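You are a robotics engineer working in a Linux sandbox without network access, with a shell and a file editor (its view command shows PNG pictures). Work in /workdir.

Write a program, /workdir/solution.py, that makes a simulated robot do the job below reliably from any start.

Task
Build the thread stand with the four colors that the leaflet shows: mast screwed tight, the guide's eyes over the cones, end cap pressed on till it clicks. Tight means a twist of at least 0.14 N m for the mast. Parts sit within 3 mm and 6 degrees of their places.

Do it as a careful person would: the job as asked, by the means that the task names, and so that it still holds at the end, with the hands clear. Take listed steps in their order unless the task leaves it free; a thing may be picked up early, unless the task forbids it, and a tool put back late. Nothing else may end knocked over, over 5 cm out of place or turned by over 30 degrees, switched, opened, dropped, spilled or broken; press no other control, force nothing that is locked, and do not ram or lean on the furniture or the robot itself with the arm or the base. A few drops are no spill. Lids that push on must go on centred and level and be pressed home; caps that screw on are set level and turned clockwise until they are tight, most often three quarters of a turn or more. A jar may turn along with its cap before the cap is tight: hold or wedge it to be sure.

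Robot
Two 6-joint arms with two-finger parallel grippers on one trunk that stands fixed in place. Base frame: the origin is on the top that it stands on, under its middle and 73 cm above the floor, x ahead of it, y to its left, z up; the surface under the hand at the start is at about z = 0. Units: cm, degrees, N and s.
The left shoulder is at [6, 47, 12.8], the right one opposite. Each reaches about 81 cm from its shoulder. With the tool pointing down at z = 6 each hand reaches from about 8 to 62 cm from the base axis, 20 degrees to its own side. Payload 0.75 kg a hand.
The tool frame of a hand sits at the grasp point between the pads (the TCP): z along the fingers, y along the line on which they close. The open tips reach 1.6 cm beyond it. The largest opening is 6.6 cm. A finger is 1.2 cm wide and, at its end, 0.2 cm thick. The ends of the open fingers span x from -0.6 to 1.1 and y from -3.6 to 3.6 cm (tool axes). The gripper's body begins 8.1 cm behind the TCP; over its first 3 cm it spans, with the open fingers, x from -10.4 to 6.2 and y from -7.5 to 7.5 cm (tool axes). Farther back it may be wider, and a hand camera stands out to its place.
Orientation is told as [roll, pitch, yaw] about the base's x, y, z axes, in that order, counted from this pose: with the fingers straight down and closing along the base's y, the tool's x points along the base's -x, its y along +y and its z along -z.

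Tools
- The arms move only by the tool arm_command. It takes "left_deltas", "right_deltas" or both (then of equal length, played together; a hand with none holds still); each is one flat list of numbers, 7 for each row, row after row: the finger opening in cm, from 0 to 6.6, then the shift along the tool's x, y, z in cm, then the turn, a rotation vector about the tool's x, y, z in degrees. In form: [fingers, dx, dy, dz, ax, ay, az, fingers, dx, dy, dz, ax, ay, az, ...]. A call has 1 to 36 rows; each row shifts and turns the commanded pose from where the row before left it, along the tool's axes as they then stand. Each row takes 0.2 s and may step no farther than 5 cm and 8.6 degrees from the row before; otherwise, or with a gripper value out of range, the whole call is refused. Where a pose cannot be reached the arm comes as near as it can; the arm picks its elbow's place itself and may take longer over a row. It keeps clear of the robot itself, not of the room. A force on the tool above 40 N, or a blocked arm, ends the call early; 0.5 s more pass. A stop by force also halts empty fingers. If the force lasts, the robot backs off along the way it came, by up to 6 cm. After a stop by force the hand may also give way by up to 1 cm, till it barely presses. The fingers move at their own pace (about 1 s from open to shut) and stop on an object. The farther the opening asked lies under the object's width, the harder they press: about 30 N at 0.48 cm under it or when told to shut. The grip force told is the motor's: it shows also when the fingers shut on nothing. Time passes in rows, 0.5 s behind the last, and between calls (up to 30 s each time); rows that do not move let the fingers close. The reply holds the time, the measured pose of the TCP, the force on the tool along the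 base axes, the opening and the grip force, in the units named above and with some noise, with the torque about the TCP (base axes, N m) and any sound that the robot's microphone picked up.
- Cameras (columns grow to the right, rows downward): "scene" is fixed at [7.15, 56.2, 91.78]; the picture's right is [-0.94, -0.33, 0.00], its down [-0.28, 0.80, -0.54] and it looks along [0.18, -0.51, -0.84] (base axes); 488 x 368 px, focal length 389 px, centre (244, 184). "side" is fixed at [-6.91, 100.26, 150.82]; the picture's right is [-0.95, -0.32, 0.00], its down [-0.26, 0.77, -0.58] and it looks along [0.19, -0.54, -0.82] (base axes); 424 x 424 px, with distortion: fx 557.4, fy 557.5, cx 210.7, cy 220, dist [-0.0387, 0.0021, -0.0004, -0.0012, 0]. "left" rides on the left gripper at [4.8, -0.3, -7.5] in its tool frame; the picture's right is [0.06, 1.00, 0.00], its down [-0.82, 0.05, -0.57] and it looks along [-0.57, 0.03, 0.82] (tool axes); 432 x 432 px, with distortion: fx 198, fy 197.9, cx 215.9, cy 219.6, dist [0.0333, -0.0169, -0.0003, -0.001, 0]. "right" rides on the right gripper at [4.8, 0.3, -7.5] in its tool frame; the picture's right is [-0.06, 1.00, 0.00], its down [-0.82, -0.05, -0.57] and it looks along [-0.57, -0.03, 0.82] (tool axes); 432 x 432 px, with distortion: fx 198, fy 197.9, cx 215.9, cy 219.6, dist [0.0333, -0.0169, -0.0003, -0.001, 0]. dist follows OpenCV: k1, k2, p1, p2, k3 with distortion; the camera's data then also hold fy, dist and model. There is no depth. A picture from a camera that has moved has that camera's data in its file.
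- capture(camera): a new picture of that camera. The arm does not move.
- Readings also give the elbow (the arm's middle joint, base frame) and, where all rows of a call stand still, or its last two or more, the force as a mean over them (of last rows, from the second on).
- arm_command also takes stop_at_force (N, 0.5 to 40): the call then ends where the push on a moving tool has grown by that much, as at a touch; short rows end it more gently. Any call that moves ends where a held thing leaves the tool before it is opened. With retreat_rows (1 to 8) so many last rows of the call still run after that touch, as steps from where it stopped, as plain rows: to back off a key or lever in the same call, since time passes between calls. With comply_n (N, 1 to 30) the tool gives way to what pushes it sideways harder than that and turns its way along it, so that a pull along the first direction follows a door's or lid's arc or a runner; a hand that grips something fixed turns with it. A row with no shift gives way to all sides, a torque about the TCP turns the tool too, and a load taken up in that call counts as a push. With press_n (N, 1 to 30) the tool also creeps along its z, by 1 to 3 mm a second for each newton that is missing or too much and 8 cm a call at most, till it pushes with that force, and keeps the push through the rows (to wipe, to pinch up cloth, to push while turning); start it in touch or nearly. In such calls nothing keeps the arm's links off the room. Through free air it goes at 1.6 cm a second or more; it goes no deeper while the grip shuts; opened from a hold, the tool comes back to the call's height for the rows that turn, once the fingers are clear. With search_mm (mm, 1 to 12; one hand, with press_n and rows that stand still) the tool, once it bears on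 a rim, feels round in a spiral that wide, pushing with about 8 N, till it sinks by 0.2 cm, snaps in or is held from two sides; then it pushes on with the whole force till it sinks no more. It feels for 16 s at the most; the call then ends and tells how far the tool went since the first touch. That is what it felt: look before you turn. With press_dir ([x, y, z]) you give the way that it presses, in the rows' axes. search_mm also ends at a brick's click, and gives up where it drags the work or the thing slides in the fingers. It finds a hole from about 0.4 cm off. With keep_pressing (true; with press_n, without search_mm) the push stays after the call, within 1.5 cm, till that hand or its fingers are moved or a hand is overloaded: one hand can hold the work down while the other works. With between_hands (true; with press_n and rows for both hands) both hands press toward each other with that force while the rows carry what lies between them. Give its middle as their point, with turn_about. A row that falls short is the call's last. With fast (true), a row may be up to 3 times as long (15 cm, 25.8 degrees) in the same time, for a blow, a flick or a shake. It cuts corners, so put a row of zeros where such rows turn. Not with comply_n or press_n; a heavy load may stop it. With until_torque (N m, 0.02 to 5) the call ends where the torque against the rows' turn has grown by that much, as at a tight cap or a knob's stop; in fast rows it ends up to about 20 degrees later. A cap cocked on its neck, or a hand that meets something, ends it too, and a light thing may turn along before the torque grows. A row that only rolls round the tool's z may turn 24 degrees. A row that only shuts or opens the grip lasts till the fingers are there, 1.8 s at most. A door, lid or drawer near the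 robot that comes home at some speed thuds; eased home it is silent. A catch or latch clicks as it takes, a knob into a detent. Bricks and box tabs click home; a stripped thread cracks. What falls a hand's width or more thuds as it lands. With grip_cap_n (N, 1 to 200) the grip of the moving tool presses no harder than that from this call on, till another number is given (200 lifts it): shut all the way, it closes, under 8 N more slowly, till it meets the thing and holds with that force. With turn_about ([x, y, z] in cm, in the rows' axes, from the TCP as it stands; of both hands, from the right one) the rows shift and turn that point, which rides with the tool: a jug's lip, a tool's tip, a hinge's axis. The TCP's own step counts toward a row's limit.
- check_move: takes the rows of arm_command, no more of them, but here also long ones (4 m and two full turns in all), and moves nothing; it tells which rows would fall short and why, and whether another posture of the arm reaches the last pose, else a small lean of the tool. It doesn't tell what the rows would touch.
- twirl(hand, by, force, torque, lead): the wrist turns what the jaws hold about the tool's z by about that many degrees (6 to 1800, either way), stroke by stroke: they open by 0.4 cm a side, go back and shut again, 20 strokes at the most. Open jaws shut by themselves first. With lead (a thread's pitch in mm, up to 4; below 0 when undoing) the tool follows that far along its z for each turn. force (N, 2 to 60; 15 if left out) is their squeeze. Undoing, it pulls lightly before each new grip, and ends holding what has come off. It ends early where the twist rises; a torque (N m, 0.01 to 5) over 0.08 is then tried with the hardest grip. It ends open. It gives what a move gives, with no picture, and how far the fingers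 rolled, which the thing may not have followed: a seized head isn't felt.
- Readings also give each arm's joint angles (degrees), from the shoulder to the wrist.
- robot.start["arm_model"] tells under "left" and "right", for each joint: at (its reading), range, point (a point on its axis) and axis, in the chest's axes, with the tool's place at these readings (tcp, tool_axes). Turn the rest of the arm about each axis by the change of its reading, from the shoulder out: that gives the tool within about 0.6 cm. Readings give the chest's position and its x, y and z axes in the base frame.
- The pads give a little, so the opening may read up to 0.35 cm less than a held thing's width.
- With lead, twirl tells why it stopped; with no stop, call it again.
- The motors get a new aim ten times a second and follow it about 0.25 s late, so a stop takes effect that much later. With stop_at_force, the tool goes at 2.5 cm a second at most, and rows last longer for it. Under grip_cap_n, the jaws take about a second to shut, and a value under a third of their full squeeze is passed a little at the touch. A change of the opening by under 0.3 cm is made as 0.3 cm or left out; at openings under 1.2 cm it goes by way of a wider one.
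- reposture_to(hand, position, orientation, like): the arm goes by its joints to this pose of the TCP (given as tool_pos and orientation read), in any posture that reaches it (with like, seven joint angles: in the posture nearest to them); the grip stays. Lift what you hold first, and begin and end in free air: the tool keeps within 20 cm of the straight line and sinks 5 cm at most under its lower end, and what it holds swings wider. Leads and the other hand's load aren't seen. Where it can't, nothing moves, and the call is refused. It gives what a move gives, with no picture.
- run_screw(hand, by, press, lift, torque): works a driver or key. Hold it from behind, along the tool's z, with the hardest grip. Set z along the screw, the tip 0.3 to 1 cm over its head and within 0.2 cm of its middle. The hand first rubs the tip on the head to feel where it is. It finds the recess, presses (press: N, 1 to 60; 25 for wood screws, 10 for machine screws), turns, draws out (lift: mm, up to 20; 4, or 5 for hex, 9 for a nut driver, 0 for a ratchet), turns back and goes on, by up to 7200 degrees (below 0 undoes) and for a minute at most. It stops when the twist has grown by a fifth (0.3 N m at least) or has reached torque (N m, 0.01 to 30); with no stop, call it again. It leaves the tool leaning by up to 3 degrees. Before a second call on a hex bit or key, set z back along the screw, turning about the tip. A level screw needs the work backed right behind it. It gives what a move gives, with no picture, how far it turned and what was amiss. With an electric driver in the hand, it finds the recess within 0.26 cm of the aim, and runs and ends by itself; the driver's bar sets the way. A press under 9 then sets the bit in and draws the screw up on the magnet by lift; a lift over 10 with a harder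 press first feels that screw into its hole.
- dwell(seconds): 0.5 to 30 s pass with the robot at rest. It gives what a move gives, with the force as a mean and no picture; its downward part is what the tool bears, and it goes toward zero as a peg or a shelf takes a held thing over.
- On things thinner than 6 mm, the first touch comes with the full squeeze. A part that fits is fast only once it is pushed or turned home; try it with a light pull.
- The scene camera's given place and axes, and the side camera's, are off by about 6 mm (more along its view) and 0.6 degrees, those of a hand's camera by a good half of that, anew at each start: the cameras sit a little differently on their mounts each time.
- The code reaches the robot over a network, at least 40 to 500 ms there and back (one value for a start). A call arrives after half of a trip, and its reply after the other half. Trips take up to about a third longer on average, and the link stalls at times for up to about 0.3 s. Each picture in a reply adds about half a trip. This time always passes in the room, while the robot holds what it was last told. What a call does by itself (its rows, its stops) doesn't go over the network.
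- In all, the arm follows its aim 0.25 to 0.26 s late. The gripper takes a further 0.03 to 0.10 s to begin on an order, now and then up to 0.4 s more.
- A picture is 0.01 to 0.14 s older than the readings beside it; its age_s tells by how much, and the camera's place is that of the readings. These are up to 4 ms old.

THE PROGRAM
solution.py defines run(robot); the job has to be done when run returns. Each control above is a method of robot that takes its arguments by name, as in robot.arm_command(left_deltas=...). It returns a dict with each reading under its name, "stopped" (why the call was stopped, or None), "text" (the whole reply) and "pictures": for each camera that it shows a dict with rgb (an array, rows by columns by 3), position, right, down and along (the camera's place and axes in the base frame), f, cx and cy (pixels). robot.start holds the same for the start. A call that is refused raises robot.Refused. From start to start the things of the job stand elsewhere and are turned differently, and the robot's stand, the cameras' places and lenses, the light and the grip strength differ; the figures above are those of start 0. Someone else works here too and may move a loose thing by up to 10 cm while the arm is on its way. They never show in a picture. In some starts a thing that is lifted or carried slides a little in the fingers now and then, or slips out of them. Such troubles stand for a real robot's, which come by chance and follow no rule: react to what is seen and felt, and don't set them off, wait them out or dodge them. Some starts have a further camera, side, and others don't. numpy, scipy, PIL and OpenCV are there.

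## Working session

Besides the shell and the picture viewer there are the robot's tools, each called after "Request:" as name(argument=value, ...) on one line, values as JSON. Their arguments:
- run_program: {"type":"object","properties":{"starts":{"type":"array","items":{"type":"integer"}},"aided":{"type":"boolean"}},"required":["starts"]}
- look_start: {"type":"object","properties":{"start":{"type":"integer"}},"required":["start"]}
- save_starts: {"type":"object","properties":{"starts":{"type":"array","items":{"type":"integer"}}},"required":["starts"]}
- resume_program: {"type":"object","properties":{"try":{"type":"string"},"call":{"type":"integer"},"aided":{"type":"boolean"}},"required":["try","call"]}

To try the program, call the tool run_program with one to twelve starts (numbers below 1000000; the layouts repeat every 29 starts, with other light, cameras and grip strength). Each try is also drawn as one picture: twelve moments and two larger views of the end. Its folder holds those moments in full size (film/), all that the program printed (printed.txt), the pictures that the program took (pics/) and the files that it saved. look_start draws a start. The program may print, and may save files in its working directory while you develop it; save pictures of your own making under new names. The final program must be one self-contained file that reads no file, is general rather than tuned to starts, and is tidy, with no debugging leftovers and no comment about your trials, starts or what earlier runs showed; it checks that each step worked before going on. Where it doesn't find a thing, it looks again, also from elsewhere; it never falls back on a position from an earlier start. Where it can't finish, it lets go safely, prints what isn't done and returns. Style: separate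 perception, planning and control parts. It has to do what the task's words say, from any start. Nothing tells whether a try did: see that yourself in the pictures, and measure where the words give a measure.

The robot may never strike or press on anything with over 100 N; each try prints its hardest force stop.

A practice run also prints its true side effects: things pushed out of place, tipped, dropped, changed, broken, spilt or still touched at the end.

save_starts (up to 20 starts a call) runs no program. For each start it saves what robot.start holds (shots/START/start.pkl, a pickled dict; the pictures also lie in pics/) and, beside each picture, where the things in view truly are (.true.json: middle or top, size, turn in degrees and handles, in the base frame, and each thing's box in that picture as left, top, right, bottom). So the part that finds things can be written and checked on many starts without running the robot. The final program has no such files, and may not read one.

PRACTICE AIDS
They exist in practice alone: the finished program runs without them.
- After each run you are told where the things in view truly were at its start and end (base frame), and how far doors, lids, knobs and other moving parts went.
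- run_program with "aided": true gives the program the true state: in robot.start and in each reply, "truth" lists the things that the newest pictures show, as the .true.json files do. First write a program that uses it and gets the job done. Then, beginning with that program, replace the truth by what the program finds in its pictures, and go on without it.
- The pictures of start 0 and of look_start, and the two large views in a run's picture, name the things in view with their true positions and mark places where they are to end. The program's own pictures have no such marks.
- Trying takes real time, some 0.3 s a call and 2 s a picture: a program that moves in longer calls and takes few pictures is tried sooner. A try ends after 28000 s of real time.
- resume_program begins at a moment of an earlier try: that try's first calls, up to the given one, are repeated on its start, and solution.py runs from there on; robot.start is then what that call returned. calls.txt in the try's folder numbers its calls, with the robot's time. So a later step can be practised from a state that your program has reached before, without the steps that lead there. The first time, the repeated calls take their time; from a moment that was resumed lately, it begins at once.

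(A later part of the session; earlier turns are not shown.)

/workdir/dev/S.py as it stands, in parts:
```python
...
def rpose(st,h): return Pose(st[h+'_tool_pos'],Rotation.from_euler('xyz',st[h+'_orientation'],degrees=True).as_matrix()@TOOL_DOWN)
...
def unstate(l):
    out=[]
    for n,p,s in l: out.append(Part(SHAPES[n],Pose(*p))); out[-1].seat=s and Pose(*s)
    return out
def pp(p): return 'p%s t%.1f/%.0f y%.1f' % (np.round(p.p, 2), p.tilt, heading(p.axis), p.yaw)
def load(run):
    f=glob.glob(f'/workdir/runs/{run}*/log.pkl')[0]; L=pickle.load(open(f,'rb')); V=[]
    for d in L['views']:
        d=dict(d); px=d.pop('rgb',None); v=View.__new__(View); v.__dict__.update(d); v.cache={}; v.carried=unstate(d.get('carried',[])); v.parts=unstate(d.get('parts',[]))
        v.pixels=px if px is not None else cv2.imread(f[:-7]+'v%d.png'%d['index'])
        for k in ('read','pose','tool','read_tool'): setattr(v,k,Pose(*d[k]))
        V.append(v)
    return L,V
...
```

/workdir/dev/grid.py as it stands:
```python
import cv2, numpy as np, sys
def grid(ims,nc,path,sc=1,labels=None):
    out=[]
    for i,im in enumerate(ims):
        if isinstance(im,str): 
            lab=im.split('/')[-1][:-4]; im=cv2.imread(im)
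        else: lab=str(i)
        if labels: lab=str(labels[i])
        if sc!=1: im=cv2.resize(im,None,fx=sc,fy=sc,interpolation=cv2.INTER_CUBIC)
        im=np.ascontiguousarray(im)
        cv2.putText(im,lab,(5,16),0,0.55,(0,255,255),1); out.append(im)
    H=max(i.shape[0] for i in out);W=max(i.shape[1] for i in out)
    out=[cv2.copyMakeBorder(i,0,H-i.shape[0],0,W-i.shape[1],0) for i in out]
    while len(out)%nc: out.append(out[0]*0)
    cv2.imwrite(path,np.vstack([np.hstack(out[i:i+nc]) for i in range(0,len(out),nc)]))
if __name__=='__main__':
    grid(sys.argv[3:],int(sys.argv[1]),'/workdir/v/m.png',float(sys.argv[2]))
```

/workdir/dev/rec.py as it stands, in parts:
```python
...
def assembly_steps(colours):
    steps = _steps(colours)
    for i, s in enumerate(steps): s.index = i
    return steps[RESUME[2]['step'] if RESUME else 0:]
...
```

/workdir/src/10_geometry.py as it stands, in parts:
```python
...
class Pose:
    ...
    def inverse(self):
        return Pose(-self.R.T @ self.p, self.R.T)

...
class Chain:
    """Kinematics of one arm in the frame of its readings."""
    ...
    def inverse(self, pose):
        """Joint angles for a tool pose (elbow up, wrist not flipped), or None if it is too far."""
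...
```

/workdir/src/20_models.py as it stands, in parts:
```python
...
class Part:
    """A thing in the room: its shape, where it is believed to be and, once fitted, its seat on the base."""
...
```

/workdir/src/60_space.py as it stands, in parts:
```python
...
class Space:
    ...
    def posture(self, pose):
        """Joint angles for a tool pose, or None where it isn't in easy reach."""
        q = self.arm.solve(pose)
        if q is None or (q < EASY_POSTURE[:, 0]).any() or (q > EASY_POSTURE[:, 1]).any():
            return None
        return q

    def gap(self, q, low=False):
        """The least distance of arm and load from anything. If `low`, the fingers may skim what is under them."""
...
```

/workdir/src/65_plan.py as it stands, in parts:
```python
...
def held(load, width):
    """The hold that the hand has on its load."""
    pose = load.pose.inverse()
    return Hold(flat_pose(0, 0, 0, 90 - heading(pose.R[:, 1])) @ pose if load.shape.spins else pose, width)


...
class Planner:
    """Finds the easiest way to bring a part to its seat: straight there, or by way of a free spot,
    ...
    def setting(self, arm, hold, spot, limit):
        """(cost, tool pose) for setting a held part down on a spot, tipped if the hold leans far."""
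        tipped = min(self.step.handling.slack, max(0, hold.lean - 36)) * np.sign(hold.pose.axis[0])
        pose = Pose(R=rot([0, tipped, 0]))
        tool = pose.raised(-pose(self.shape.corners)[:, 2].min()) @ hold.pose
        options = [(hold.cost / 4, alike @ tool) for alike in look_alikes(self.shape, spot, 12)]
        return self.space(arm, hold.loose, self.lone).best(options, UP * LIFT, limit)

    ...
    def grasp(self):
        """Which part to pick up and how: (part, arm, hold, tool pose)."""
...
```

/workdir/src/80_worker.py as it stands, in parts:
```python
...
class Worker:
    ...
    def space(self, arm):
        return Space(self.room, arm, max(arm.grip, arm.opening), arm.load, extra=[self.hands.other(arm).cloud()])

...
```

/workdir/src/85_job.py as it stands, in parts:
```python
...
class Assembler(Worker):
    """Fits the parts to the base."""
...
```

```bash
cd /workdir && sed -n '/^STEP 9/,$p' runs/030_start21/note.txt | grep -v "^  #" | cut -c1-200 | head -60
```

```text
STEP 9 thread guide MB 356
PICK thread guide right lean 0 p[41.64 -5.06  0.9 ] t0.0/158 y95.6 q [48. 53. 44.  0. 83. 42.]
 travelled right [-0.12  0.07 -0.31]
 refit thread guide v120 1 p[41.64 -5.    0.87] t0.0/26 y95.9 moved [ 0.    0.06 -0.03] 0.86/280 
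 settled 2 [ 0.07  0.15 -0.01]
 load v121 slid [ 0.02  0.18 -0.  ] turned [-0.07 -0.57  0.38] 0.83/219   g1.08
PUTDOWN right p[ 40.88 -31.21   2.9 ] t178.4/107 y179.8
 travelled right [0.11 0.23 0.7 ]
 load v122 slid [-0.03  0.04  0.01] turned [-0.36  0.12 -0.1 ] 0.82/213   g1.08
 refit thread guide v123 1 p[ 37.94 -31.16   0.87] t0.0/139 y89.6 moved [-0.02 -0.02 -0.03] 0.95/319 
PICK thread guide right lean 20 p[ 37.94 -31.16   0.87] t0.0/139 y89.6 q [21. 27. 94.  7. 78. 19.]
 travelled right [-0.06 -0.01 -0.04]
 refit thread guide v124 1 p[ 37.88 -31.13   0.72] t1.0/-38 y89.5 moved [-0.06  0.03 -0.15] 0.65/198 0.89/275 
 settled 1 [ 0.12  0.04 -0.03]
 load v125 slid [ 0.04  0.11 -0.14] turned [ 0.75 -1.09  0.43] 0.71/144 WIDE  g1.08
INSERT right q [  68.   26.   51.  -20.   95. -115.]
 travelled right [-0.07 -0.1  -0.08]
 load v126 slid [-0.02  0.09 -0.06] turned [-0.05 -0.18  0.24] 0.63/125 WIDE  g1.08
 refit base v126 1 p[30.39 -3.21  0.93] t0.0/89 y-90.3 moved [ 0.01  0.03 -0.  ] 0.98/48 
 refit mast v126 1 p[34.07 -3.32  3.82] t0.3/-8 y-90.3 moved [0. 0. 0.] 0.00/0 0.89/8 FAILED
 load v127 slid [ 0.01 -0.03  0.01] turned [ 0.07  0.14 -0.15] 0.69/137 WIDE  g1.08
 refit base v127 1 p[30.37 -3.21  0.93] t0.0/74 y-90.4 moved [-0.02 -0.   -0.  ] 0.98/42 
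 refit mast v127 1 p[34.06 -3.32  3.82] t0.3/-8 y-90.4 moved [0. 0. 0.] 0.91/10 0.92/11 FAILED
 load v128 slid [ 0.01  0.04 -0.01] turned [-0.17  0.04  0.07] 0.59/114 WIDE  g1.08
 refit base v128 1 p[30.38 -3.2   0.93] t0.0/-126 y-90.3 moved [ 0.01  0.01 -0.  ] 0.98/45 
 refit mast v128 1 p[34.07 -3.31  3.82] t0.3/-8 y-90.3 moved [0. 0. 0.] 0.90/9 0.90/9 FAILED
TROUBLE the mast is not where it was ['do', 'fit', 'outer', 'insert', 'aim']
SURVEY 0
 travelled right [-0.23 -0.18  0.48]
 travelled left [ 0.42 -0.61 -0.56]
 refit base v132 3 p[30.32 -3.21  0.92] t0.0/72 y-90.5 moved [-0.06 -0.01 -0.01] 0.93/230 
 refit peg block v133 7 p[27.79 36.6   0.86] t0.0/-43 y-0.4 moved [-0.01  0.04 -0.01] 0.85/350 
 refit end cap v136 7 p[33.69 40.29  0.89] t0.0/-137 y0.0 moved [-0.02  0.03 -0.  ] 0.96/129 
STOCK 14 board [35.01 -3.21 -0.35] 
   leaflet p[51.53 10.44 -0.  ] t0.0/59 y-0.1 
   base p[30.32 -3.21  0.92] t0.0/72 y-90.5 
   peg block p[27.79 36.6   0.86] t0.0/-43 y-0.4 
   red cone p[ 26.36 -33.67   0.96] t0.0/38 y0.0 
   end cap p[33.69 40.29  0.89] t0.0/-137 y0.0 
   cone holder p[27.95  8.01  2.63] t0.3/-52 y-20.2 
   cone holder p[27.87  0.5   2.63] t0.3/-23 y-22.5 
   cone holder p[27.83 -7.08  2.48] t0.6/140 y4.8 
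   cone holder p[ 27.68 -14.5    2.64] t0.6/43 y-104.1 
   blue cone p[28.04  8.2   2.92] t0.4/13 y42.0 
   white cone p[27.72  0.53  3.  ] t0.3/-51 y28.4 
   black cone p[27.69 -6.89  3.01] t0.3/-70 y49.6 
   beige cone p[ 27.67 -14.3    2.96] t0.2/-101 y5.6 
   mast p[34.01 -3.33  3.81] t0.3/-8 y-90.5
 travelled left [-0.17  0.21  0.39]
INSERT right q [  68.   26.   51.  -20.   95. -115.]
 travelled right [ 0.25  0.06 -1.03]
 load v137 slid [-0.02 -0.    0.  ] turned [ 0.09 -0.06  0.02] 0.64/127 WIDE  g1.08
 refit base v137 1 p[30.39 -3.23  0.92] t0.0/-98 y-90.4 moved [ 0.07 -0.02 -0.  ] 0.98/50 
 refit mast v137 1 p[34.08 -3.35  3.81] t0.3/-8 y-90.4 moved [0. 0. 0.] 0.00/0 0.89/8 FAILED
 load v138 slid [ 0.01 -0.03  0.04] turned [-0.02  0.07 -0.11] 0.68/137 WIDE  g1.08
 refit base v138 1 p[30.39 -3.21  0.92] t0.0/96 y-90.4 moved [-0.    0.02 -0.  ] 0.98/44 
 refit mast v138 1 p[34.07 -3.33  3.81] t0.3/-8 y-90.4 moved [0. 0. 0.] 0.92/11 0.92/11 FAILED
 load v139 slid [-0.01  0.   -0.05] turned [-0.08 -0.06  0.  ] 0.61/116 WIDE  g1.08
 refit base v139 1 p[30.39 -3.2   0.92] t0.0/92 y-90.3 moved [-0.    0.01 -0.  ] 0.98/50 
 refit mast v139 1 p[34.07 -3.31  3.81] t0.3/-8 y-90.3 moved [0. 0. 0.] 0.93/14 0.93/14 FAILED
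```

```bash
cd /workdir && cat > dev/t70.py <<'EOF'
from S import *
L,V=load(sys.argv[1]); m=L['marks'][sys.argv[2]][1]
class R: start=L['start']
w=Assembler(R); cal=w.hands.calibration; cal.x,cal.mean,cal.info=m['cal']; w.room.parts=unstate(m['parts'])
steps=assembly_steps(['blue','white','black','beige']); st=steps[m['step']]
t0=time.time(); P=Planner(w.room,w.arms,st); print('finishes',[(round(c,1),a.hand[0],round(h.lean),h.width) for c,a,h in P.finishes]); 
part,arm,hold,tool=P.grasp(); print(arm.hand,hold.lean,hold.width,pp(tool),time.time()-t0)
print('fitting',P.fitting(arm,hold)[0],'spots',len(P.spots))
for s in P.spots:
    c,t=P.setting(arm,hold,s,np.inf)
    print(pp(s),'set %.1f'%c,'from %.1f'%P.from_spot(s))
EOF
cd dev && python3 t70.py 030_start14 step9 | cut -c1-200 | head -70
```

```text
finishes [(np.float64(5.5), 'r', 20, 1.2), (np.float64(5.8), 'r', 20, 1.2), (np.float64(6.3), 'r', 20, 2.6), (np.float64(7.0), 'r', 20, 2.6), (np.float64(7.4), 'r', 30, 1.2), (np.float64(8.0), 'r', 30
right 0.0 1.2 p[39.63 -0.39  2.77] t180.0/8 y-177.7 1.098902702331543
fitting inf spots 125
p[34.59  1.87  0.9 ] t0.0/0 y89.9 set 5.3 from inf
p[34.6   5.87  0.9 ] t0.0/0 y89.9 set inf from inf
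p[34.6   5.87  0.9 ] t0.0/0 y119.9 set inf from inf
p[37.59  1.87  0.9 ] t0.0/0 y89.9 set inf from 10.5
p[37.59 -2.13  0.9 ] t0.0/0 y89.9 set 0.2 from inf
p[34.6   9.87  0.9 ] t0.0/0 y89.9 set inf from inf
p[34.6   9.87  0.9 ] t0.0/0 y119.9 set inf from inf
p[37.6   5.87  0.9 ] t0.0/0 y89.9 set inf from inf
p[37.58 -6.13  0.9 ] t0.0/0 y89.9 set 0.3 from inf
p[37.6   9.87  0.9 ] t0.0/0 y89.9 set inf from inf
p[34.61 13.87  0.9 ] t0.0/0 y89.9 set inf from inf
p[34.61 13.87  0.9 ] t0.0/0 y119.9 set inf from inf
p[ 37.58 -10.13   0.9 ] t0.0/0 y89.9 set 0.3 from inf
p[31.61 17.88  0.9 ] t0.0/0 y119.9 set inf from inf
p[31.61 17.88  0.9 ] t0.0/0 y149.9 set inf from inf
p[ 31.57 -18.12   0.9 ] t0.0/0 y89.9 set inf from inf
p[37.61 13.87  0.9 ] t0.0/0 y89.9 set inf from inf
p[ 37.57 -14.13   0.9 ] t0.0/0 y89.9 set 0.2 from inf
p[40.6   9.87  0.9 ] t0.0/0 y-90.1 set inf from 10.3
p[25.62 21.88  0.9 ] t0.0/0 y119.9 set inf from inf
p[34.61 17.87  0.9 ] t0.0/0 y89.9 set inf from inf
p[34.61 17.87  0.9 ] t0.0/0 y119.9 set inf from inf
p[34.61 17.87  0.9 ] t0.0/0 y179.9 set inf from inf
p[ 34.57 -18.13   0.9 ] t0.0/0 y59.9 set 0.4 from inf
p[ 34.57 -18.13   0.9 ] t0.0/0 y89.9 set 0.3 from inf
p[43.59  1.86  0.9 ] t0.0/0 y-90.1 set inf from inf
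p[43.59  1.86  0.9 ] t0.0/0 y-60.1 set inf from inf
p[43.59 -2.14  0.9 ] t0.0/0 y-90.1 set inf from inf
p[28.62 21.88  0.9 ] t0.0/0 y89.9 set inf from inf
p[28.62 21.88  0.9 ] t0.0/0 y119.9 set inf from inf
p[43.6   5.86  0.9 ] t0.0/0 y-90.1 set inf from inf
p[43.6   5.86  0.9 ] t0.0/0 y-60.1 set inf from 10.7
p[43.58 -6.14  0.9 ] t0.0/0 y-90.1 set inf from 8.5
p[40.61 13.87  0.9 ] t0.0/0 y-90.1 set inf from 10.6
p[40.61 13.87  0.9 ] t0.0/0 y-60.1 set inf from 10.7
p[31.62 21.88  0.9 ] t0.0/0 y89.9 set inf from inf
p[31.62 21.88  0.9 ] t0.0/0 y119.9 set inf from inf
p[31.62 21.88  0.9 ] t0.0/0 y149.9 set inf from inf
p[37.61 17.87  0.9 ] t0.0/0 y89.9 set inf from 12.9
p[37.61 17.87  0.9 ] t0.0/0 y-60.1 set inf from 10.0
p[ 31.56 -22.12   0.9 ] t0.0/0 y59.9 set inf from inf
p[ 31.56 -22.12   0.9 ] t0.0/0 y89.9 set 1.2 from inf
p[ 37.57 -18.13   0.9 ] t0.0/0 y89.9 set 0.1 from 6.6
p[ 37.57 -18.13   0.9 ] t0.0/0 y-30.1 set inf from 7.5
p[43.6   9.86  0.9 ] t0.0/0 y-90.1 set inf from 11.6
p[43.6   9.86  0.9 ] t0.0/0 y-60.1 set inf from 10.6
p[ 43.58 -10.14   0.9 ] t0.0/0 y-120.1 set 2.0 from 6.6
p[ 43.58 -10.14   0.9 ] t0.0/0 y-90.1 set inf from 6.6
p[34.62 21.87  0.9 ] t0.0/0 y59.9 set inf from inf
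p[34.62 21.87  0.9 ] t0.0/0 y89.9 set inf from 14.8
p[34.62 21.87  0.9 ] t0.0/0 y119.9 set inf from 15.2
p[34.62 21.87  0.9 ] t0.0/0 y179.9 set inf from 14.0
p[ 34.56 -22.13   0.9 ] t0.0/0 y59.9 set 2.1 from inf
p[ 34.56 -22.13   0.9 ] t0.0/0 y89.9 set 0.1 from 7.0
p[40.61 17.87  0.9 ] t0.0/0 y-90.1 set inf from 11.0
p[40.61 17.87  0.9 ] t0.0/0 y-60.1 set inf from 10.8
p[43.61 13.86  0.9 ] t0.0/0 y-120.1 set inf from inf
p[43.61 13.86  0.9 ] t0.0/0 y-90.1 set inf from 11.0
p[43.61 13.86  0.9 ] t0.0/0 y-60.1 set inf from 10.7
p[ 43.57 -14.14   0.9 ] t0.0/0 y-120.1 set inf from 6.3
p[ 43.57 -14.14   0.9 ] t0.0/0 y-90.1 set inf from 6.2
p[28.62 25.88  0.9 ] t0.0/0 y89.9 set inf from 11.0
p[37.62 21.87  0.9 ] t0.0/0 y89.9 set inf from 10.5
p[37.62 21.87  0.9 ] t0.0/0 y-150.1 set inf from 9.4
p[37.62 21.87  0.9 ] t0.0/0 y-60.1 set inf from 9.9
p[37.62 21.87  0.9 ] t0.0/0 y-30.1 set inf from 10.4
p[ 37.56 -22.13   0.9 ] t0.0/0 y89.9 set 0.1 from 6.0
```

```bash
cd /workdir && cat >> dev/t70.py <<'EOF'
EOF
cat > dev/t71.py <<'EOF'
from S import *
L,V=load(sys.argv[1]); m=L['marks'][sys.argv[2]][1]
class R: start=L['start']
w=Assembler(R); cal=w.hands.calibration; cal.x,cal.mean,cal.info=m['cal']
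v=V[int(sys.argv[3])]; w.room.parts=v.parts
steps=assembly_steps(['blue','white','black','beige']); st=steps[m['step']]
arm=w.hands.left if v.hand=='left' else w.hands.right
arm.load=Part(st.shape,v.tool.inverse()@v.carried[0].pose); hold=held(arm.load,v.opening); print(pp(hold.pose),hold.lean,hold.width)
P=Planner(w.room,w.arms,st); print(len(P.spots),len(P.finishes))
s=[s for s in P.spots if abs(s.p[0]-37.56)<.3 and abs(s.p[1]+22.13)<.3 and abs(s.yaw-90)<2][0]
print(P.setting(arm,hold,s,np.inf))
sp=P.space(arm,hold.loose,P.lone); tool=s@hold.pose; q=sp.posture(tool); print(q,sp.gap(q,low=True), tool(sp.fingers.corners)[:,2].min())
EOF
cd dev && python3 t71.py 030_start14 step9 80; grep -n "ground_height" -A8 ../src/50_find.py | head -30
```

```text
p[-0.05 -2.86  1.6 ] t178.4/142 y89.5 1.5516741048708096 1.08
125 17
(inf, None)
[35.83 23.11 98.23 -0.47 60.2  36.58] -0.046112824846064604 0.853854662854975
4:def ground_height(board, points):
5-    """Height of the board or the table under each point."""
6-    return BOARD_TOP * (np.abs(board.local(points)[..., :2]) < BOARD_HALF + 0.3).all(-1)
7-
8-
9-def clear_pixels(view, others=()):
10-    """Which pixels show neither the fingers nor one of these parts."""
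11-    mask = np.ones(view.size[::-1], np.uint8)
12-    for corners, _ in blockers(view, others):
--
100:    ground = ground_height(board, np.vstack([foot + way for way in ring(0.4, 0.0, count=4)]))
101-    return (np.ptp(ground) == 0 and abs(corners[:, 2].min() - ground[0]) < 0.2
102-            and min(abs(pose.tilt - rest) for rest in shape.rests) < 3)
103-
104-
105-def rest_spread(shape, pose, board):
106-    """How far a resting thing may be from a guessed pose. On level ground it can't tilt or sink."""
107-    if not lies_level(shape, pose, board):
108-        tilt = 3 if shape is BASE else 12
--
139:    floor = ground_height(room.board, places)
140-    places[:, 2] = floor + 1.0
141-    if shape is LEAFLET:
142-        floor[room.board.local(places)[:, 0] < BOARD_HALF[0]] = np.inf
143-    for foot in room.feet:
144-        floor[np.linalg.norm((places - foot)[:, :2], axis=1) < 13] = np.inf
145-    for part in room.parts:
146-        floor[part.shape.distances(part.pose.local(places)) < (2.0 if part.shape is LEAFLET else 0.7)] = np.inf
147-    return floor.reshape(chart.grid.shape[:2])
```

```bash
cd /workdir && sed -n '/^STEP 9/,$p' runs/030_start14/note.txt | head -16 | cut -c1-200; echo; sed -n '/^STEP 9/,$p' runs/030_start21/note.txt | head -14 | cut -c1-200
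```

```text
STEP 9 thread guide MB 266
PICK thread guide right lean 0 p[36.73 -0.51  0.92] t0.0/-172 y92.3 q [54. 53. 43.  0. 84. 52.]
  #370 614.1s  l n15 [24.68, 36.87, 33.46] [0.9, -0.3, -19.3] F[3.9, -2.2, 4.7] T[0.04, 0.14, 0.03] g4.58/0 
 travelled left [-0.21  0.3   0.4 ]
  #371 618.0s  r n16 [39.26, -0.56, 8.14] [0.7, 3.3, 6.8] F[-7.7, -11.3, -1.3] T[-0.22, 0.07, 0.03] g3.31/0 
 travelled right [-0.13  0.01 -0.88]
 refit thread guide v79 1 p[36.83 -0.51  0.88] t0.0/-31 y92.4 moved [ 0.1   0.   -0.04] 0.90/291 
  #373 620.0s  r n5 [39.49, -0.41, 3.19] [1.3, 2.3, 5.9] F[9.1, 12.3, -1.3] T[-0.13, 0.18, -0.02] g3.31/0 
  #374 620.8s  r n1 [39.47, -0.5, 2.68] [1.1, 2.2, 5.9] F[3.8, 5.7, 4.6] T[0.04, 0.16, -0.01] g3.31/0 
  #375 621.7s  r n1 [39.54, -0.43, 3.33] [1.1, 2.1, 6.0] F[-1.3, -0.7, -2.7] T[0.2, -0.03, -0.03] g3.31/0 
  #376 622.6s  r n1 [39.52, -0.59, 2.98] [0.8, 2.1, 6.0] F[0.0, 1.1, 2.5] T[-0.05, 0.06, 0.01] g3.31/0 
 settled 3 [ 0.01 -0.04  0.04]
  #377 624.0s  r n2 [39.46, -0.73, 2.71] [0.3, 2.4, 6.0] F[0.9, -0.6, 3.9] T[-0.08, 0.08, 0.04] g1.08/33 
  #378 625.9s  r n6 [39.35, -0.89, 5.94] [0.0, 2.7, 6.2] F[1.2, 1.1, -5.3] T[0.23, -0.07, -0.01] g1.08/32 
 load v80 slid [ 0.02 -0.14 -0.02] turned [-0.15 -0.7  -0.35] 0.84/217   g1.08
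TROUBLE there is no way to bring the thread guide to its seat ['outer', 'persist', 'do', 'fit', 'destination']

STEP 9 thread guide MB 356
PICK thread guide right lean 0 p[41.64 -5.06  0.9 ] t0.0/158 y95.6 q [48. 53. 44.  0. 83. 42.]
  #575 789.9s  r n22 [44.0, -4.67, 8.53] [-3.2, -1.4, -0.1] F[-7.7, -8.6, -1.2] T[-0.06, 0.15, -0.01] g3.29/0 
 travelled right [-0.12  0.07 -0.31]
 refit thread guide v120 1 p[41.64 -5.    0.87] t0.0/26 y95.9 moved [ 0.    0.06 -0.03] 0.86/280 
  #577 791.8s  r n5 [44.17, -4.95, 3.25] [-2.5, -1.2, 0.3] F[-0.3, -0.1, 2.5] T[-0.12, 0.02, -0.02] g3.29/0 
  #578 792.6s  r n1 [44.08, -4.88, 2.56] [-2.5, -0.6, 0.3] F[-5.8, -7.1, 1.4] T[-0.19, 0.02, 0.01] g3.29/0 
  #579 793.4s  r n1 [44.2, -4.5, 2.76] [-1.3, -1.1, 0.3] F[7.5, 8.3, -2.3] T[-0.17, 0.07, 0.0] g3.29/0 
 settled 2 [ 0.07  0.15 -0.01]
  #580 794.8s  r n2 [44.23, -4.43, 2.92] [-1.0, -1.3, 0.4] F[8.4, 10.1, 0.0] T[-0.07, 0.18, 0.03] g1.08/27 
  #581 796.5s  r n6 [44.13, -4.55, 6.56] [-1.3, -1.0, 0.2] F[1.6, 1.3, -4.0] T[0.07, -0.14, -0.01] g1.08/27 
 load v121 slid [ 0.02  0.18 -0.  ] turned [-0.07 -0.57  0.38] 0.83/219   g1.08
PUTDOWN right p[ 40.88 -31.21   2.9 ] t178.4/107 y179.8
  #583 801.1s  r n14 [40.73, -31.03, 7.54] [-0.6, -0.4, -4.6] F[7.5, 3.7, -2.0] T[-0.12, 0.11, -0.01] g1.08/27 
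```

```bash
cd /workdir/dev && cat t66.py; python3 t66.py 030_start14 right 371 378; python3 t66.py 030_start21 right 575 581
```

```text
from S import *
def joints(run,hand):
    f=glob.glob(f'/workdir/runs/{run}*/log.pkl')[0]; L=pickle.load(open(f,'rb')); ch=Chain(L['start'],hand)
    q=ch.inverse(rpose(L['start'],hand)); cmd=ch.forward(q+Arm.SAG)[0]; out=[]
    for n,k,r in L['calls']:
        if 'clock' not in r: continue
        d=np.reshape(k.get(hand+'_deltas',[]),(-1,7))
        for row in d: cmd=cmd@Pose(row[1:4],rot(row[4:]))
        rd=rpose(r,hand)
        if r['stopped']: cmd=rd
        if len(d): out.append((n,len(d),cmd,rd,np.array(r[hand+'_contact_force']),r))
    return L,ch,out
if __name__=='__main__':
    run,hand,a,b=sys.argv[1:5]; L,ch,O=joints(run,hand); last=None
    for n,k,cmd,rd,F,r in O:
        c,q=ch.inverse(cmd),ch.inverse(rd)
        if int(a)<=n<=int(b): print(n,k,'dc',(c-last[0]),'dq',(q-last[1]),'c-q',(c-q),'F',F)
        last=c,q
371 16 dc [ 26.16  77.89 -59.73  -0.01 -16.09  43.35] dq [ 25.33  78.65 -62.68  -0.01 -13.45  42.63] c-q [ 0.26 -1.46  2.94  0.14 -2.52  0.39] F [ -7.7 -11.3  -1.3]
373 5 dc [ -0.34  -2.06  10.79  -0.44 -10.8    0.14] dq [  0.01  -0.65  10.69  -0.32 -11.19   0.4 ] c-q [-0.09 -2.88  3.04  0.02 -2.13  0.13] F [ 9.1 12.3 -1.3]
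374 1 dc [ 0.17  1.75  0.01 -0.21  0.05 -0.15] dq [ 0.03 -0.03  1.02 -0.21 -0.92  0.01] c-q [ 0.04 -1.1   2.03  0.01 -1.16 -0.03] F [3.8 5.7 4.6]
375 1 dc [-0.01 -1.74 -0.82 -0.13  0.58  0.  ] dq [ 0.01  0.05 -1.35 -0.08  1.23 -0.03] c-q [ 0.03 -2.9   2.56 -0.04 -1.82  0.  ] F [-1.3 -0.7 -2.7]
376 1 dc [ 0.    1.91  0.75 -0.09 -0.34  0.  ] dq [-0.01 -0.12  0.9  -0.2  -0.56 -0.02] c-q [ 0.04 -0.87  2.41  0.07 -1.6   0.03] F [0.  1.1 2.5]
377 2 dc [0. 0. 0. 0. 0. 0.] dq [ 0.01  0.28 -0.03 -0.12  0.31  0.01] c-q [ 0.03 -1.15  2.44  0.18 -1.91  0.02] F [ 0.9 -0.6  3.9]
378 6 dc [-0.02 -2.36 -6.27 -0.13  7.28 -0.2 ] dq [-0.01 -0.86 -4.52  0.01  5.81 -0.02] c-q [ 0.03 -2.66  0.69  0.05 -0.44 -0.16] F [ 1.2  1.1 -5.3]
575 22 dc [-6.1  23.27  1.12 -7.52 -9.82 97.93] dq [-5.88 22.71 -0.17 -7.69 -8.64 97.72] c-q [-0.18 -0.83  2.12 -0.17 -1.78  0.62] F [-7.7 -8.6 -1.2]
577 5 dc [ -0.56   0.5    9.81   0.72 -10.07  -0.74] dq [ -0.52  -0.57  11.16   0.59 -11.02  -0.41] c-q [-0.22  0.24  0.76 -0.04 -0.83  0.28] F [-0.3 -0.1  2.5]
578 1 dc [ 0.16  0.4   0.11  0.51 -0.79  0.15] dq [-0.04  0.73 -0.07  0.45 -0.26 -0.08] c-q [-0.02 -0.08  0.95  0.02 -1.37  0.52] F [-5.8 -7.1  1.4]
579 1 dc [ 0.01 -1.77 -0.67  0.23 -0.34  0.  ] dq [ 0.01 -0.3   0.18  0.42 -1.1  -0.02] c-q [-0.02 -1.55  0.1  -0.17 -0.6   0.54] F [ 7.5  8.3 -2.3]
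580 2 dc [0. 0. 0. 0. 0. 0.] dq [ 0.01 -0.25  0.16  0.05 -0.28 -0.1 ] c-q [-0.03 -1.31 -0.07 -0.22 -0.33  0.64] F [ 8.4 10.1  0. ]
581 6 dc [ 0.03 -1.27 -5.55  0.04  6.8   0.18] dq [-0.01 -0.9  -5.24  0.04  6.57  0.01] c-q [ 0.01 -1.67 -0.38 -0.22 -0.1   0.81] F [ 1.6  1.3 -4. ]
```

```bash
cd /workdir/dev && cat > t72.py <<'EOF'
from S import *
import collections
rows=[]
for f in sorted(glob.glob('/workdir/runs/030_*/log.pkl')):
    L=pickle.load(open(f,'rb')); C=[c for c in L['calls'] if 'clock' in c[2]]
    for hand in ('left','right'):
        ch=Chain(L['start'],hand); Q=[ch.inverse(rpose(c[2],hand)) for c in C]; P=[rpose(c[2],hand) for c in C]
        def D(i): return np.reshape(C[i][1].get(hand+'_deltas',[]),(-1,7))
        for i in range(1,len(C)-2):
            d=D(i)
            if len(d) and np.abs(d[-1,1:]).max()>0 and not np.abs(D(i+1)[:,1:]).sum() and Q[i] is not None and Q[i+1] is not None and Q[i-1] is not None:
                idle=len(D(i+1))==0 or abs(C[i+1][2][hand+'_opening']-C[i][2][hand+'_opening'])<.1
                rows.append((len(d),idle,Q[i],Q[i]-Q[i-1],Q[i+1]-Q[i],P[i+1].p-P[i].p,C[i+1][2]['clock']-C[i][2]['clock'],np.linalg.norm(d[-1,1:4])))
print(len(rows))
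for idle in (True,False):
  for lo,hi in ((0,50),(50,70),(70,100),(100,180)):
    for small in (True,False):
        R=[r for r in rows if r[1]==idle and lo<=r[2][2]<hi and (r[0]<=2)==small]
        if R:
            dq=np.array([r[4] for r in R]); dp=np.array([r[5] for r in R]); s=np.sign([r[3] for r in R])
            print('idle',idle,'elbow',lo,hi,'small',small,len(R),'along move',np.mean(dq*s,0),'rms',np.sqrt(np.mean(dq**2,0)),'dp rms',np.sqrt(np.mean(dp**2,0)))
EOF
python3 t72.py
```

```text
259
idle True elbow 0 50 small False 17 along move [0.01 0.06 0.15 0.02 0.07 0.01] rms [0.02 0.08 0.19 0.04 0.1  0.05] dp rms [0.01 0.02 0.04]
idle True elbow 50 70 small False 4 along move [-0.01  0.06  0.14  0.04  0.04  0.01] rms [0.02 0.07 0.15 0.06 0.09 0.01] dp rms [0.01 0.03 0.03]
idle True elbow 70 100 small False 76 along move [0.06 0.08 0.15 0.03 0.06 0.06] rms [0.11 0.12 0.2  0.08 0.1  0.12] dp rms [0.08 0.05 0.05]
idle True elbow 100 180 small False 2 along move [ 0.01 -0.01  0.07  0.02  0.03  0.05] rms [0.01 0.01 0.09 0.03 0.08 0.06] dp rms [0.03 0.01 0.04]
idle False elbow 0 50 small True 35 along move [-0.03  0.11 -0.13  0.05 -0.07 -0.05] rms [0.11 0.41 0.56 0.16 0.42 0.11] dp rms [0.1  0.11 0.28]
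idle False elbow 0 50 small False 16 along move [ 0.05 -0.11 -0.17  0.08 -0.01  0.2 ] rms [0.1  0.57 0.92 0.14 0.52 0.25] dp rms [0.07 0.1  0.18]
idle False elbow 50 70 small True 15 along move [ 0.03  0.15  0.11  0.09  0.03 -0.02] rms [0.14 0.22 0.19 0.17 0.19 0.08] dp rms [0.12 0.09 0.23]
idle False elbow 50 70 small False 1 along move [-0.01 -0.03  0.3   0.01 -0.28  0.19] rms [0.01 0.03 0.3  0.01 0.28 0.19] dp rms [0.01 0.01 0.13]
idle False elbow 70 100 small True 16 along move [0.04 0.14 0.07 0.01 0.01 0.  ] rms [0.1  0.18 0.13 0.12 0.16 0.1 ] dp rms [0.08 0.07 0.17]
idle False elbow 100 180 small True 68 along move [-0.    0.09  0.04  0.08  0.11 -0.07] rms [0.06 0.13 0.12 0.23 0.19 0.28] dp rms [0.04 0.04 0.09]
idle False elbow 100 180 small False 9 along move [0.03 0.13 0.05 0.09 0.14 0.03] rms [0.12 0.17 0.06 0.2  0.22 0.25] dp rms [0.07 0.06 0.1 ]
```

```bash
cd /workdir/dev && cat t61.py; python3 t61.py 030_start21:126,128 030_start7:73,75
```

```text
from S import *
def marked(v,parts,sc=1.15,gain=1.3):
    im=bgr(v,sc,gain); carried=v.carried
    for p in parts+carried:
        if p.shape in (LEAFLET,PEG_BLOCK) or np.linalg.norm(p.middle-v.pose.p)>30: continue
        others=[q for q in parts if q is not p]; v.carried=[] if p in carried else carried
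        if p.shape in CONES.values() and p.seat or p.shape is HOLDER and p.seat: continue
        for P,nr,ins,ex in outlines(v,p.shape,p.pose,blockers(v,others,None if p.shape is BASE else p.pose(p.shape.pieces[0].mean(0))),[]):
            uv=v.project(P); off,q=find_edges(v,uv,nr,ins,2); ok=(abs(off)<1)&(q>.3)
            for m,col in ((ok,(0,255,0)),(~ok&(q>.3),(0,0,255)),(q<=.3,(255,0,255))):
                for u in uv[m]: cv2.circle(im,tuple(np.round((u+.5)*sc-.5).astype(int)),1,col,-1)
    v.carried=carried
    return im
if __name__=='__main__':
  ims=[]
  for a in sys.argv[1:]:
    run,idx=a.split(':'); L,V=load(run)
    for i in map(int,idx.split(',')):
        v=V[i]; im=marked(v,v.parts); cv2.putText(im,str(i),(5,20),0,.7,(0,255,255),2); ims.append(im)
  while len(ims)%3: ims.append(ims[0]*0)
  cv2.imwrite('/workdir/v/m.png',np.vstack([np.hstack(ims[i:i+3]) for i in range(0,len(ims),3)]))
```

View /workdir/v/m.png

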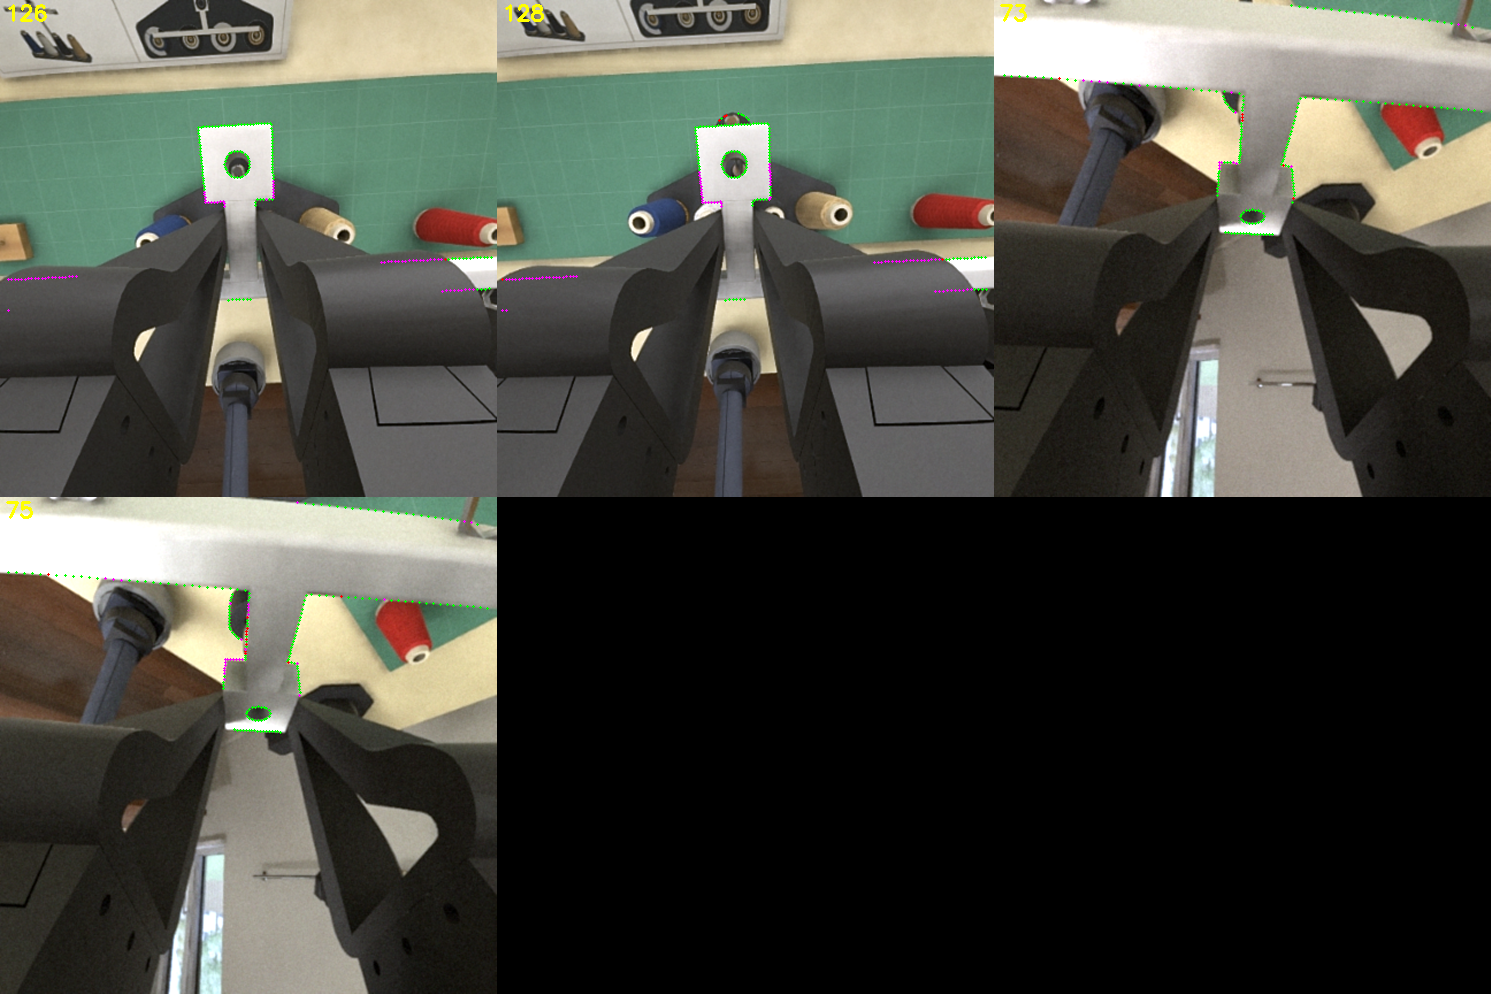

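```bash
cd /workdir && for s in 0 2 16 20 4; do echo "== $s"; sed -n '/^STEP 9/,/^STEP 10/p' runs/030_start$s/note.txt | grep "refit mast\|^FEEL\|INSERT\|PICK\|SEATED\|LOWER" | cut -c1-190 | head -24; done
```

```text
== 0
PICK thread guide left lean 10 p[45.55  1.94  0.91] t0.0/70 y-90.3 q [54. 48. 53. -8. 73. 55.]
INSERT left q [ 75.  17.  63.   3.  98. -84.]
 refit mast v73 1 p[16.4   2.66  3.03] t5.6/-178 y109.7 moved [0.06 0.16 0.02] 0.91/29 
FEEL True off [-0.07 -0.02] h [ 0.56  0.39  0.19 -0.02 -0.19 -0.3  -0.76] side [0.09 0.01 0.08 0.06 0.04 0.07 0.04] Fz -2.2
LOWER True [0.06 0.14 0.05] F [  2.7 -11.2   4.2]
SEATED thread guide p[ 0.46 -0.19  0.07] t8.0/-79 y-0.2
== 2
PICK thread guide left lean 10 p[41.75 15.67  0.92] t0.0/-158 y90.6 q [42. 30. 86. -8. 57. 46.]
INSERT left q [ 60.   1.  84.   6.  92. -87.]
 refit mast v73 1 p[26.59 15.33  3.66] t3.5/-178 y-56.8 moved [0.07 0.13 0.02] 0.97/36 
FEEL True off [-0.08  0.02] h [ 0.63  0.43  0.22 -0.22 -0.35 -0.47 -0.58] side [0.17 0.04 0.04 0.05 0.12 0.08 0.05] Fz 2.0
LOWER True [-0.01 -0.08 -0.01] F [ 3. -8.  4.]
SEATED thread guide p[ 0.03 -0.06  0.02] t3.9/-93 y0.1
== 16
PICK thread guide left lean 10 p[46.18  2.1   0.91] t0.0/115 y-89.7 q [51. 56. 39. -8. 79. 52.]
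PICK thread guide left lean 30 p[43.85 26.07  0.86] t0.0/179 y-89.8 q [ 40.  10. 124. -43.  28.  75.]
INSERT left q [ 72.  25.  54. -28.  91.  68.]
 refit mast v73 1 p[33.54  1.98  3.84] t0.3/-173 y-89.8 moved [-0.02  0.04  0.06] 0.97/65 
FEEL True off [ 0.04 -0.  ] h [ 0.76  0.46  0.27  0.09 -0.25 -0.31 -0.42 -0.49 -1.  ] side [0.1  0.19 0.06 0.06 0.04 0.06 0.18 0.2  0.19] Fz -5.7
LOWER True [-0.1   0.13 -0.1 ] F [  5.7 -12.3   5.7]
SEATED thread guide p[-0.02 -0.03  0.06] t6.1/-89 y-0.3
== 20
PICK thread guide left lean 0 p[47.18  4.5   0.95] t1.0/115 y-96.8 q [48. 50. 49.  0. 80. 41.]
PICK thread guide left lean 30 p[43.63 25.96  0.88] t0.0/173 y-89.8 q [ 40.  10. 125. -43.  28.  76.]
INSERT left q [ 72.  24.  56. -28.  90.  68.]
 refit mast v121 1 p[33.43  1.99  3.77] t0.6/-10 y-90.2 moved [-0.01  0.01  0.02] 0.89/56 
FEEL True off [ 0.   -0.02] h [ 0.53  0.23  0.29 -0.08 -0.24 -0.6 ] side [0.09 0.05 0.08 0.12 0.02 0.08] Fz -5.5
LOWER True [0.12 0.14 0.03] F [  3.6 -12.5   4.6]
SEATED thread guide p[0.08 0.1  0.23] t6.7/-87 y1.5
== 4
PICK thread guide left lean 10 p[46.54  1.52  0.92] t0.0/31 y-90.4 q [53. 52. 45. -8. 77. 54.]
PICK thread guide left lean 40 p[44.01 21.65  0.86] t0.0/-148 y-60.6 q [ 54.  26. 104. -50.  57. 114.]
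INSERT left q [ 80.  31.  49. -41. 100.  85.]
 refit mast v91 1 p[29.85  2.04  3.7 ] t0.2/41 y-76.3 moved [0.02 0.16 0.01] 0.91/40 
FEEL False off [0.09 0.19] h [0.1  0.38] side [0.21 0.21] Fz -2.2
 refit mast v92 1 p[29.84  1.91  3.7 ] t0.2/71 y-76.3 moved [-0.02 -0.13  0.  ] 0.95/38 
FEEL False off [-0.01 -0.01] h [ 0.82  0.56  0.26  0.17 -0.19 -0.18 -0.17] side [0.13 0.08 0.03 0.05 0.02 0.03 0.02] Fz -2.2
 refit mast v93 1 p[29.83  1.92  3.73] t0.1/58 y-76.3 moved [-0.01  0.01  0.03] 0.93/28 
FEEL False off [-0.01 -0.04] h [ 0.83  0.24  0.12  0.14  0.05 -0.19 -0.2 ] side [0.16 0.12 0.04 0.08 0.06 0.05 0.05] Fz 6.6
 refit mast v94 1 p[29.83  1.92  3.75] t0.2/68 y-76.3 moved [0.   0.   0.02] 0.91/29 
FEEL False off [-0.01 -0.02] h [ 0.74  0.6   0.34  0.08  0.05 -0.21 -0.24 -0.26] side [0.   0.01 0.03 0.02 0.01 0.02 0.02 0.02] Fz 4.3
 refit mast v95 1 p[29.84  1.92  3.72] t0.1/75 y-76.3 moved [ 0.01  0.   -0.02] 0.96/27 
FEEL False off [ 0.06 -0.2 ] h [ 0.82  0.56  0.1  -0.18 -0.19 -0.23] side [0.12 0.04 0.16 0.21 0.07 0.06] Fz -2.8
 refit mast v96 1 p[29.83  1.93  3.74] t0.2/95 y-76.3 moved [-0.01  0.    0.02] 0.92/33 
FEEL False off [-0.11 -0.1 ] h [0.14 0.27 0.21 0.16] side [0.15 0.06 0.08 0.06] Fz -3.9
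 refit mast v97 1 p[29.86  1.9   3.74] t0.2/108 y-76.3 moved [ 0.03 -0.03 -0.  ] 0.89/32 
FEEL False off [ 0.02 -0.08] h [ 0.76  0.46  0.08 -0.03  0.01 -0.12 -0.13 -0.26] side [0.09 0.06 0.11 0.05 0.11 0.09 0.09 0.06] Fz 0.8
 refit mast v98 1 p[29.85  1.89  3.76] t0.2/124 y-76.3 moved [-0.01 -0.01  0.03] 0.92/33 
FEEL False off [ 0.04 -0.14] h [ 0.62  0.62  0.23  0.03 -0.1  -0.17 -0.24 -0.28] side [0.17 0.06 0.11 0.04 0.14 0.03 0.07 0.05] Fz 6.7
 refit mast v99 1 p[29.87  1.92  3.74] t0.2/137 y-76.3 moved [ 0.03  0.02 -0.02] 0.93/28 
FEEL False off [-0.01  0.04] h [ 0.79  0.35  0.16  0.04 -0.15 -0.24 -0.25 -0.25] side [0.19 0.01 0.06 0.06 0.02 0.04 0.05 0.06] Fz 8.2
 refit mast v100 1 p[29.89  1.92  3.75] t0.2/141 y-76.3 moved [0.02 0.01 0.  ] 0.96/25 
FEEL True off [-0.01 -0.01] h [ 0.43  0.37  0.04  0.11  0.08 -0.05 -0.08 -0.2  -0.37 -0.55] side [0.13 0.09 0.18 0.05 0.1  0.02 0.04 0.04 0.09 0.11] Fz 4.3
LOWER True [-0.16  0.25 -0.2 ] F [  2.  -14.8   4.6]
```

```bash
cd /workdir && for s in 21; do echo "== $s"; sed -n '/^STEP 8/,/^SCREW/p' runs/030_start$s/note.txt | grep "^FEEL\|INSERT\|PICK\|SEATED\|LOWER\|AIMED\|TROUBLE\| load" | cut -c1-170 | sed 's/  */ /g' | head -64; done
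```

```text
== 21
PICK mast left lean 22 p[27.83 36.55 2.5 ] t0.2/163 y-0.3 q [ 23. -37. 126. 3. 69. -9.]
 load v89 slid [ 0.01 0.08 -0.06] turned [ 0.26 -0.5 -0.1 ] 0.99/77 g2.48
INSERT left q [61. 35. 38. -2. 86. 3.]
 load v90 slid [-0.04 0. 0.1 ] turned [ 0.05 0.1 -0.02] 0.87/68 g2.48
FEEL False off [-0.08 0. ] h [ 0.27 0.03 -0.01 0.04 -0.06 -0.1 -0.11] side [0.24 0.1 0.08 0.08 0.2 0.2 0.16] Fz -0.7
 load v91 slid [ 0. -0.03 -0.04] turned [-0.04 0.19 0.02] 0.90/71 g2.48
AIMED [0.04 0. 0. ]
FEEL False off [-0.12 0.16] h [-0.08 -0.04 0.07] side [0.2 0.21 0.32] Fz -7.2
 load v92 slid [-0. 0.02 -0.01] turned [-0.1 1.5 0.04] 0.84/66 g2.48
AIMED [0.04 0. 0. ]
FEEL False off [-0.14 0.17] h [ 0.11 -0.08 -0.07 -0.05] side [0.06 0.22 0.1 0.01] Fz -0.9
 load v93 slid [-0.03 0. -0.01] turned [-0.02 0.02 0.01] 0.86/67 g2.48
AIMED [ 0.04 -0.04 0. ]
FEEL False off [0.07 0.1 ] h [ 0.27 -0.06 -0.05 -0.06 -0.05] side [0.2 0.12 0.12 0.04 0.03] Fz -0.2
 load v94 slid [ 0.04 -0.03 -0. ] turned [-0.02 0. 0.01] 0.80/65 g2.48
AIMED [ 0. -0.04 0. ]
FEEL False off [-0.01 0.12] h [ 0.81 0.63 0.57 0.39 -0.07 -0.06 -0.06] side [0.38 0.15 0.05 0.13 0.12 0.1 0.09] Fz -2.0
 load v95 slid [-0.07 0.02 0.02] turned [-0.02 0.37 0.01] 0.90/71 g2.48
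AIMED [ 0.04 -0.08 0. ]
FEEL False off [-0.07 -0.03] h [ 0.43 0.41 0.06 -0.05 -0.06 -0.06 -0.04] side [0.16 0.19 0.04 0.08 0.07 0.08 0.18] Fz -0.4
 load v96 slid [ 0.01 0.02 -0.02] turned [-0. 0.44 0. ] 0.89/71 g2.48
AIMED [ 0.08 -0.04 0. ]
FEEL False off [-0.03 0.02] h [ 0.24 0.11 0.1 0.1 -0.03 -0.06 -0.04] side [0.23 0.24 0.04 0.04 0.1 0.17 0.11] Fz -5.0
 load v97 slid [0.02 0. 0.02] turned [-0.04 0. 0.02] 0.91/73 g2.48
AIMED [ 0.08 -0.08 0. ]
FEEL False off [0.09 0.23] h [ 0.43 0.41 0.04 -0.06 -0.07 -0.08] side [0.19 0.16 0.29 0.24 0.14 0.19] Fz 0.1
 load v98 slid [-0.03 -0.01 -0.02] turned [-0.05 0.47 0.02] 0.85/68 g2.48
AIMED [ 0.04 -0.12 0. ]
FEEL False off [-0.05 -0.03] h [ 0.56 0.55 0.43 0.11 -0.02 -0.04 -0.05 -0.04 -0.04] side [0.1 0.18 0.12 0.05 0.06 0.07 0.12 0.05 0.04] Fz 3.4
 load v99 slid [-0.01 0. 0.05] turned [ 0.23 0.07 -0.1 ] 0.90/72 g2.48
AIMED [ 0.12 -0.08 0. ]
FEEL False off [-0.05 0.01] h [ 0.48 0.46 0.24 0.19 -0.06 -0.05] side [0.18 0.1 0.05 0.05 0.07 0.04] Fz -1.6
 load v100 slid [ 0.02 -0.02 -0.03] turned [-0.09 -0.39 0.04] 0.83/67 g2.48
AIMED [-0.16 -0.04 0. ]
FEEL False off [-0.07 0.07] h [0.29 0.28 0.31 0.31 0.3 0.27] side [0.12 0.12 0.11 0.1 0.06 0.34] Fz 1.8
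 load v101 slid [-0.03 0.02 -0.03] turned [-0.01 -0.02 0. ] 0.82/66 g2.48
AIMED [ 0.16 -0.08 0. ]
FEEL False off [-0.02 0.06] h [0.42 0.09 0.11 0.12 0.13 0.15] side [0.06 0.11 0.08 0.07 0.01 0.19] Fz 1.2
 load v102 slid [ 0.02 -0. 0.02] turned [-0.04 0. 0.02] 0.78/62 g2.48
AIMED [-0.16 -0.08 0. ]
FEEL False off [-0.11 0.05] h [0.36 0.18 0.17 0.18 0.19 0.22] side [0.17 0.11 0.13 0.12 0.09 0.08] Fz -2.2
 load v103 slid [0.02 0.01 0.01] turned [ 0.02 0.02 -0.01] 0.79/64 g2.48
AIMED [-0.12 -0.12 0. ]
FEEL False off [-0.12 0.27] h [ 0.52 0.51 0.11 -0.06 -0.05 -0.05] side [0.04 0.08 0.16 0.3 0.12 0.06] Fz 0.8
 load v104 slid [-0.04 -0.02 -0.01] turned [ 0.08 0.75 -0.03] 0.84/70 g2.48
AIMED [-0.12 -0.12 0. ]
FEEL False off [-0.05 -0.02] h [0.27 0.2 0.18 0.2 0.21 0.02 0.05] side [0.05 0.13 0.1 0.16 0.1 0.05 0.29] Fz 3.0
 load v105 slid [ 0.03 -0. 0.01] turned [-0.12 0.01 0.05] 0.92/77 g2.48
AIMED [ 0.16 -0.16 0. ]
FEEL False off [-0.05 -0.02] h [ 0.61 0.47 0.43 0.28 -0.01 -0.05 -0.06] side [0.16 0.23 0.17 0.07 0.05 0.21 0.09] Fz -0.1
TROUBLE the mast does not go onto its pin ['persist', 'do', 'fit', 'outer', 'insert']
INSERT left q [61. 31. 47. -2. 79. 3.]
 load v114 slid [0.17 0.02 0.25] turned [-0.17 -1.23 0.08] 0.89/76 g2.48
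FEEL False off [-0.14 0.08] h [0.33 0.33 0.37 0.31 0.37 0.38] side [0.27 0.27 0.16 0.16 0.12 0.34] Fz 1.4
 load v115 slid [-0.03 -0. 0.03] turned [ 0.02 0.06 -0.01] 0.89/76 g2.48
FEEL True off [-0.07 0.02] h [ 0.76 0.56 0.34 0.17 -0.25 -0.3 -0.73] side [0.35 0.13 0.04 0.07 0.07 0.08 0.07] Fz -4.2
 load v116 slid [ 0.02 0.02 -0.03] turned [ 0.07 0.17 -0.03] 0.86/73 g2.48
LOWER True [-0.12 -0.14 -0.12] F [ 8.4 -14.8 4.7]
SEATED mast p[-0.11 -0.05 -0.11] t0.4/-38 y64.1
```

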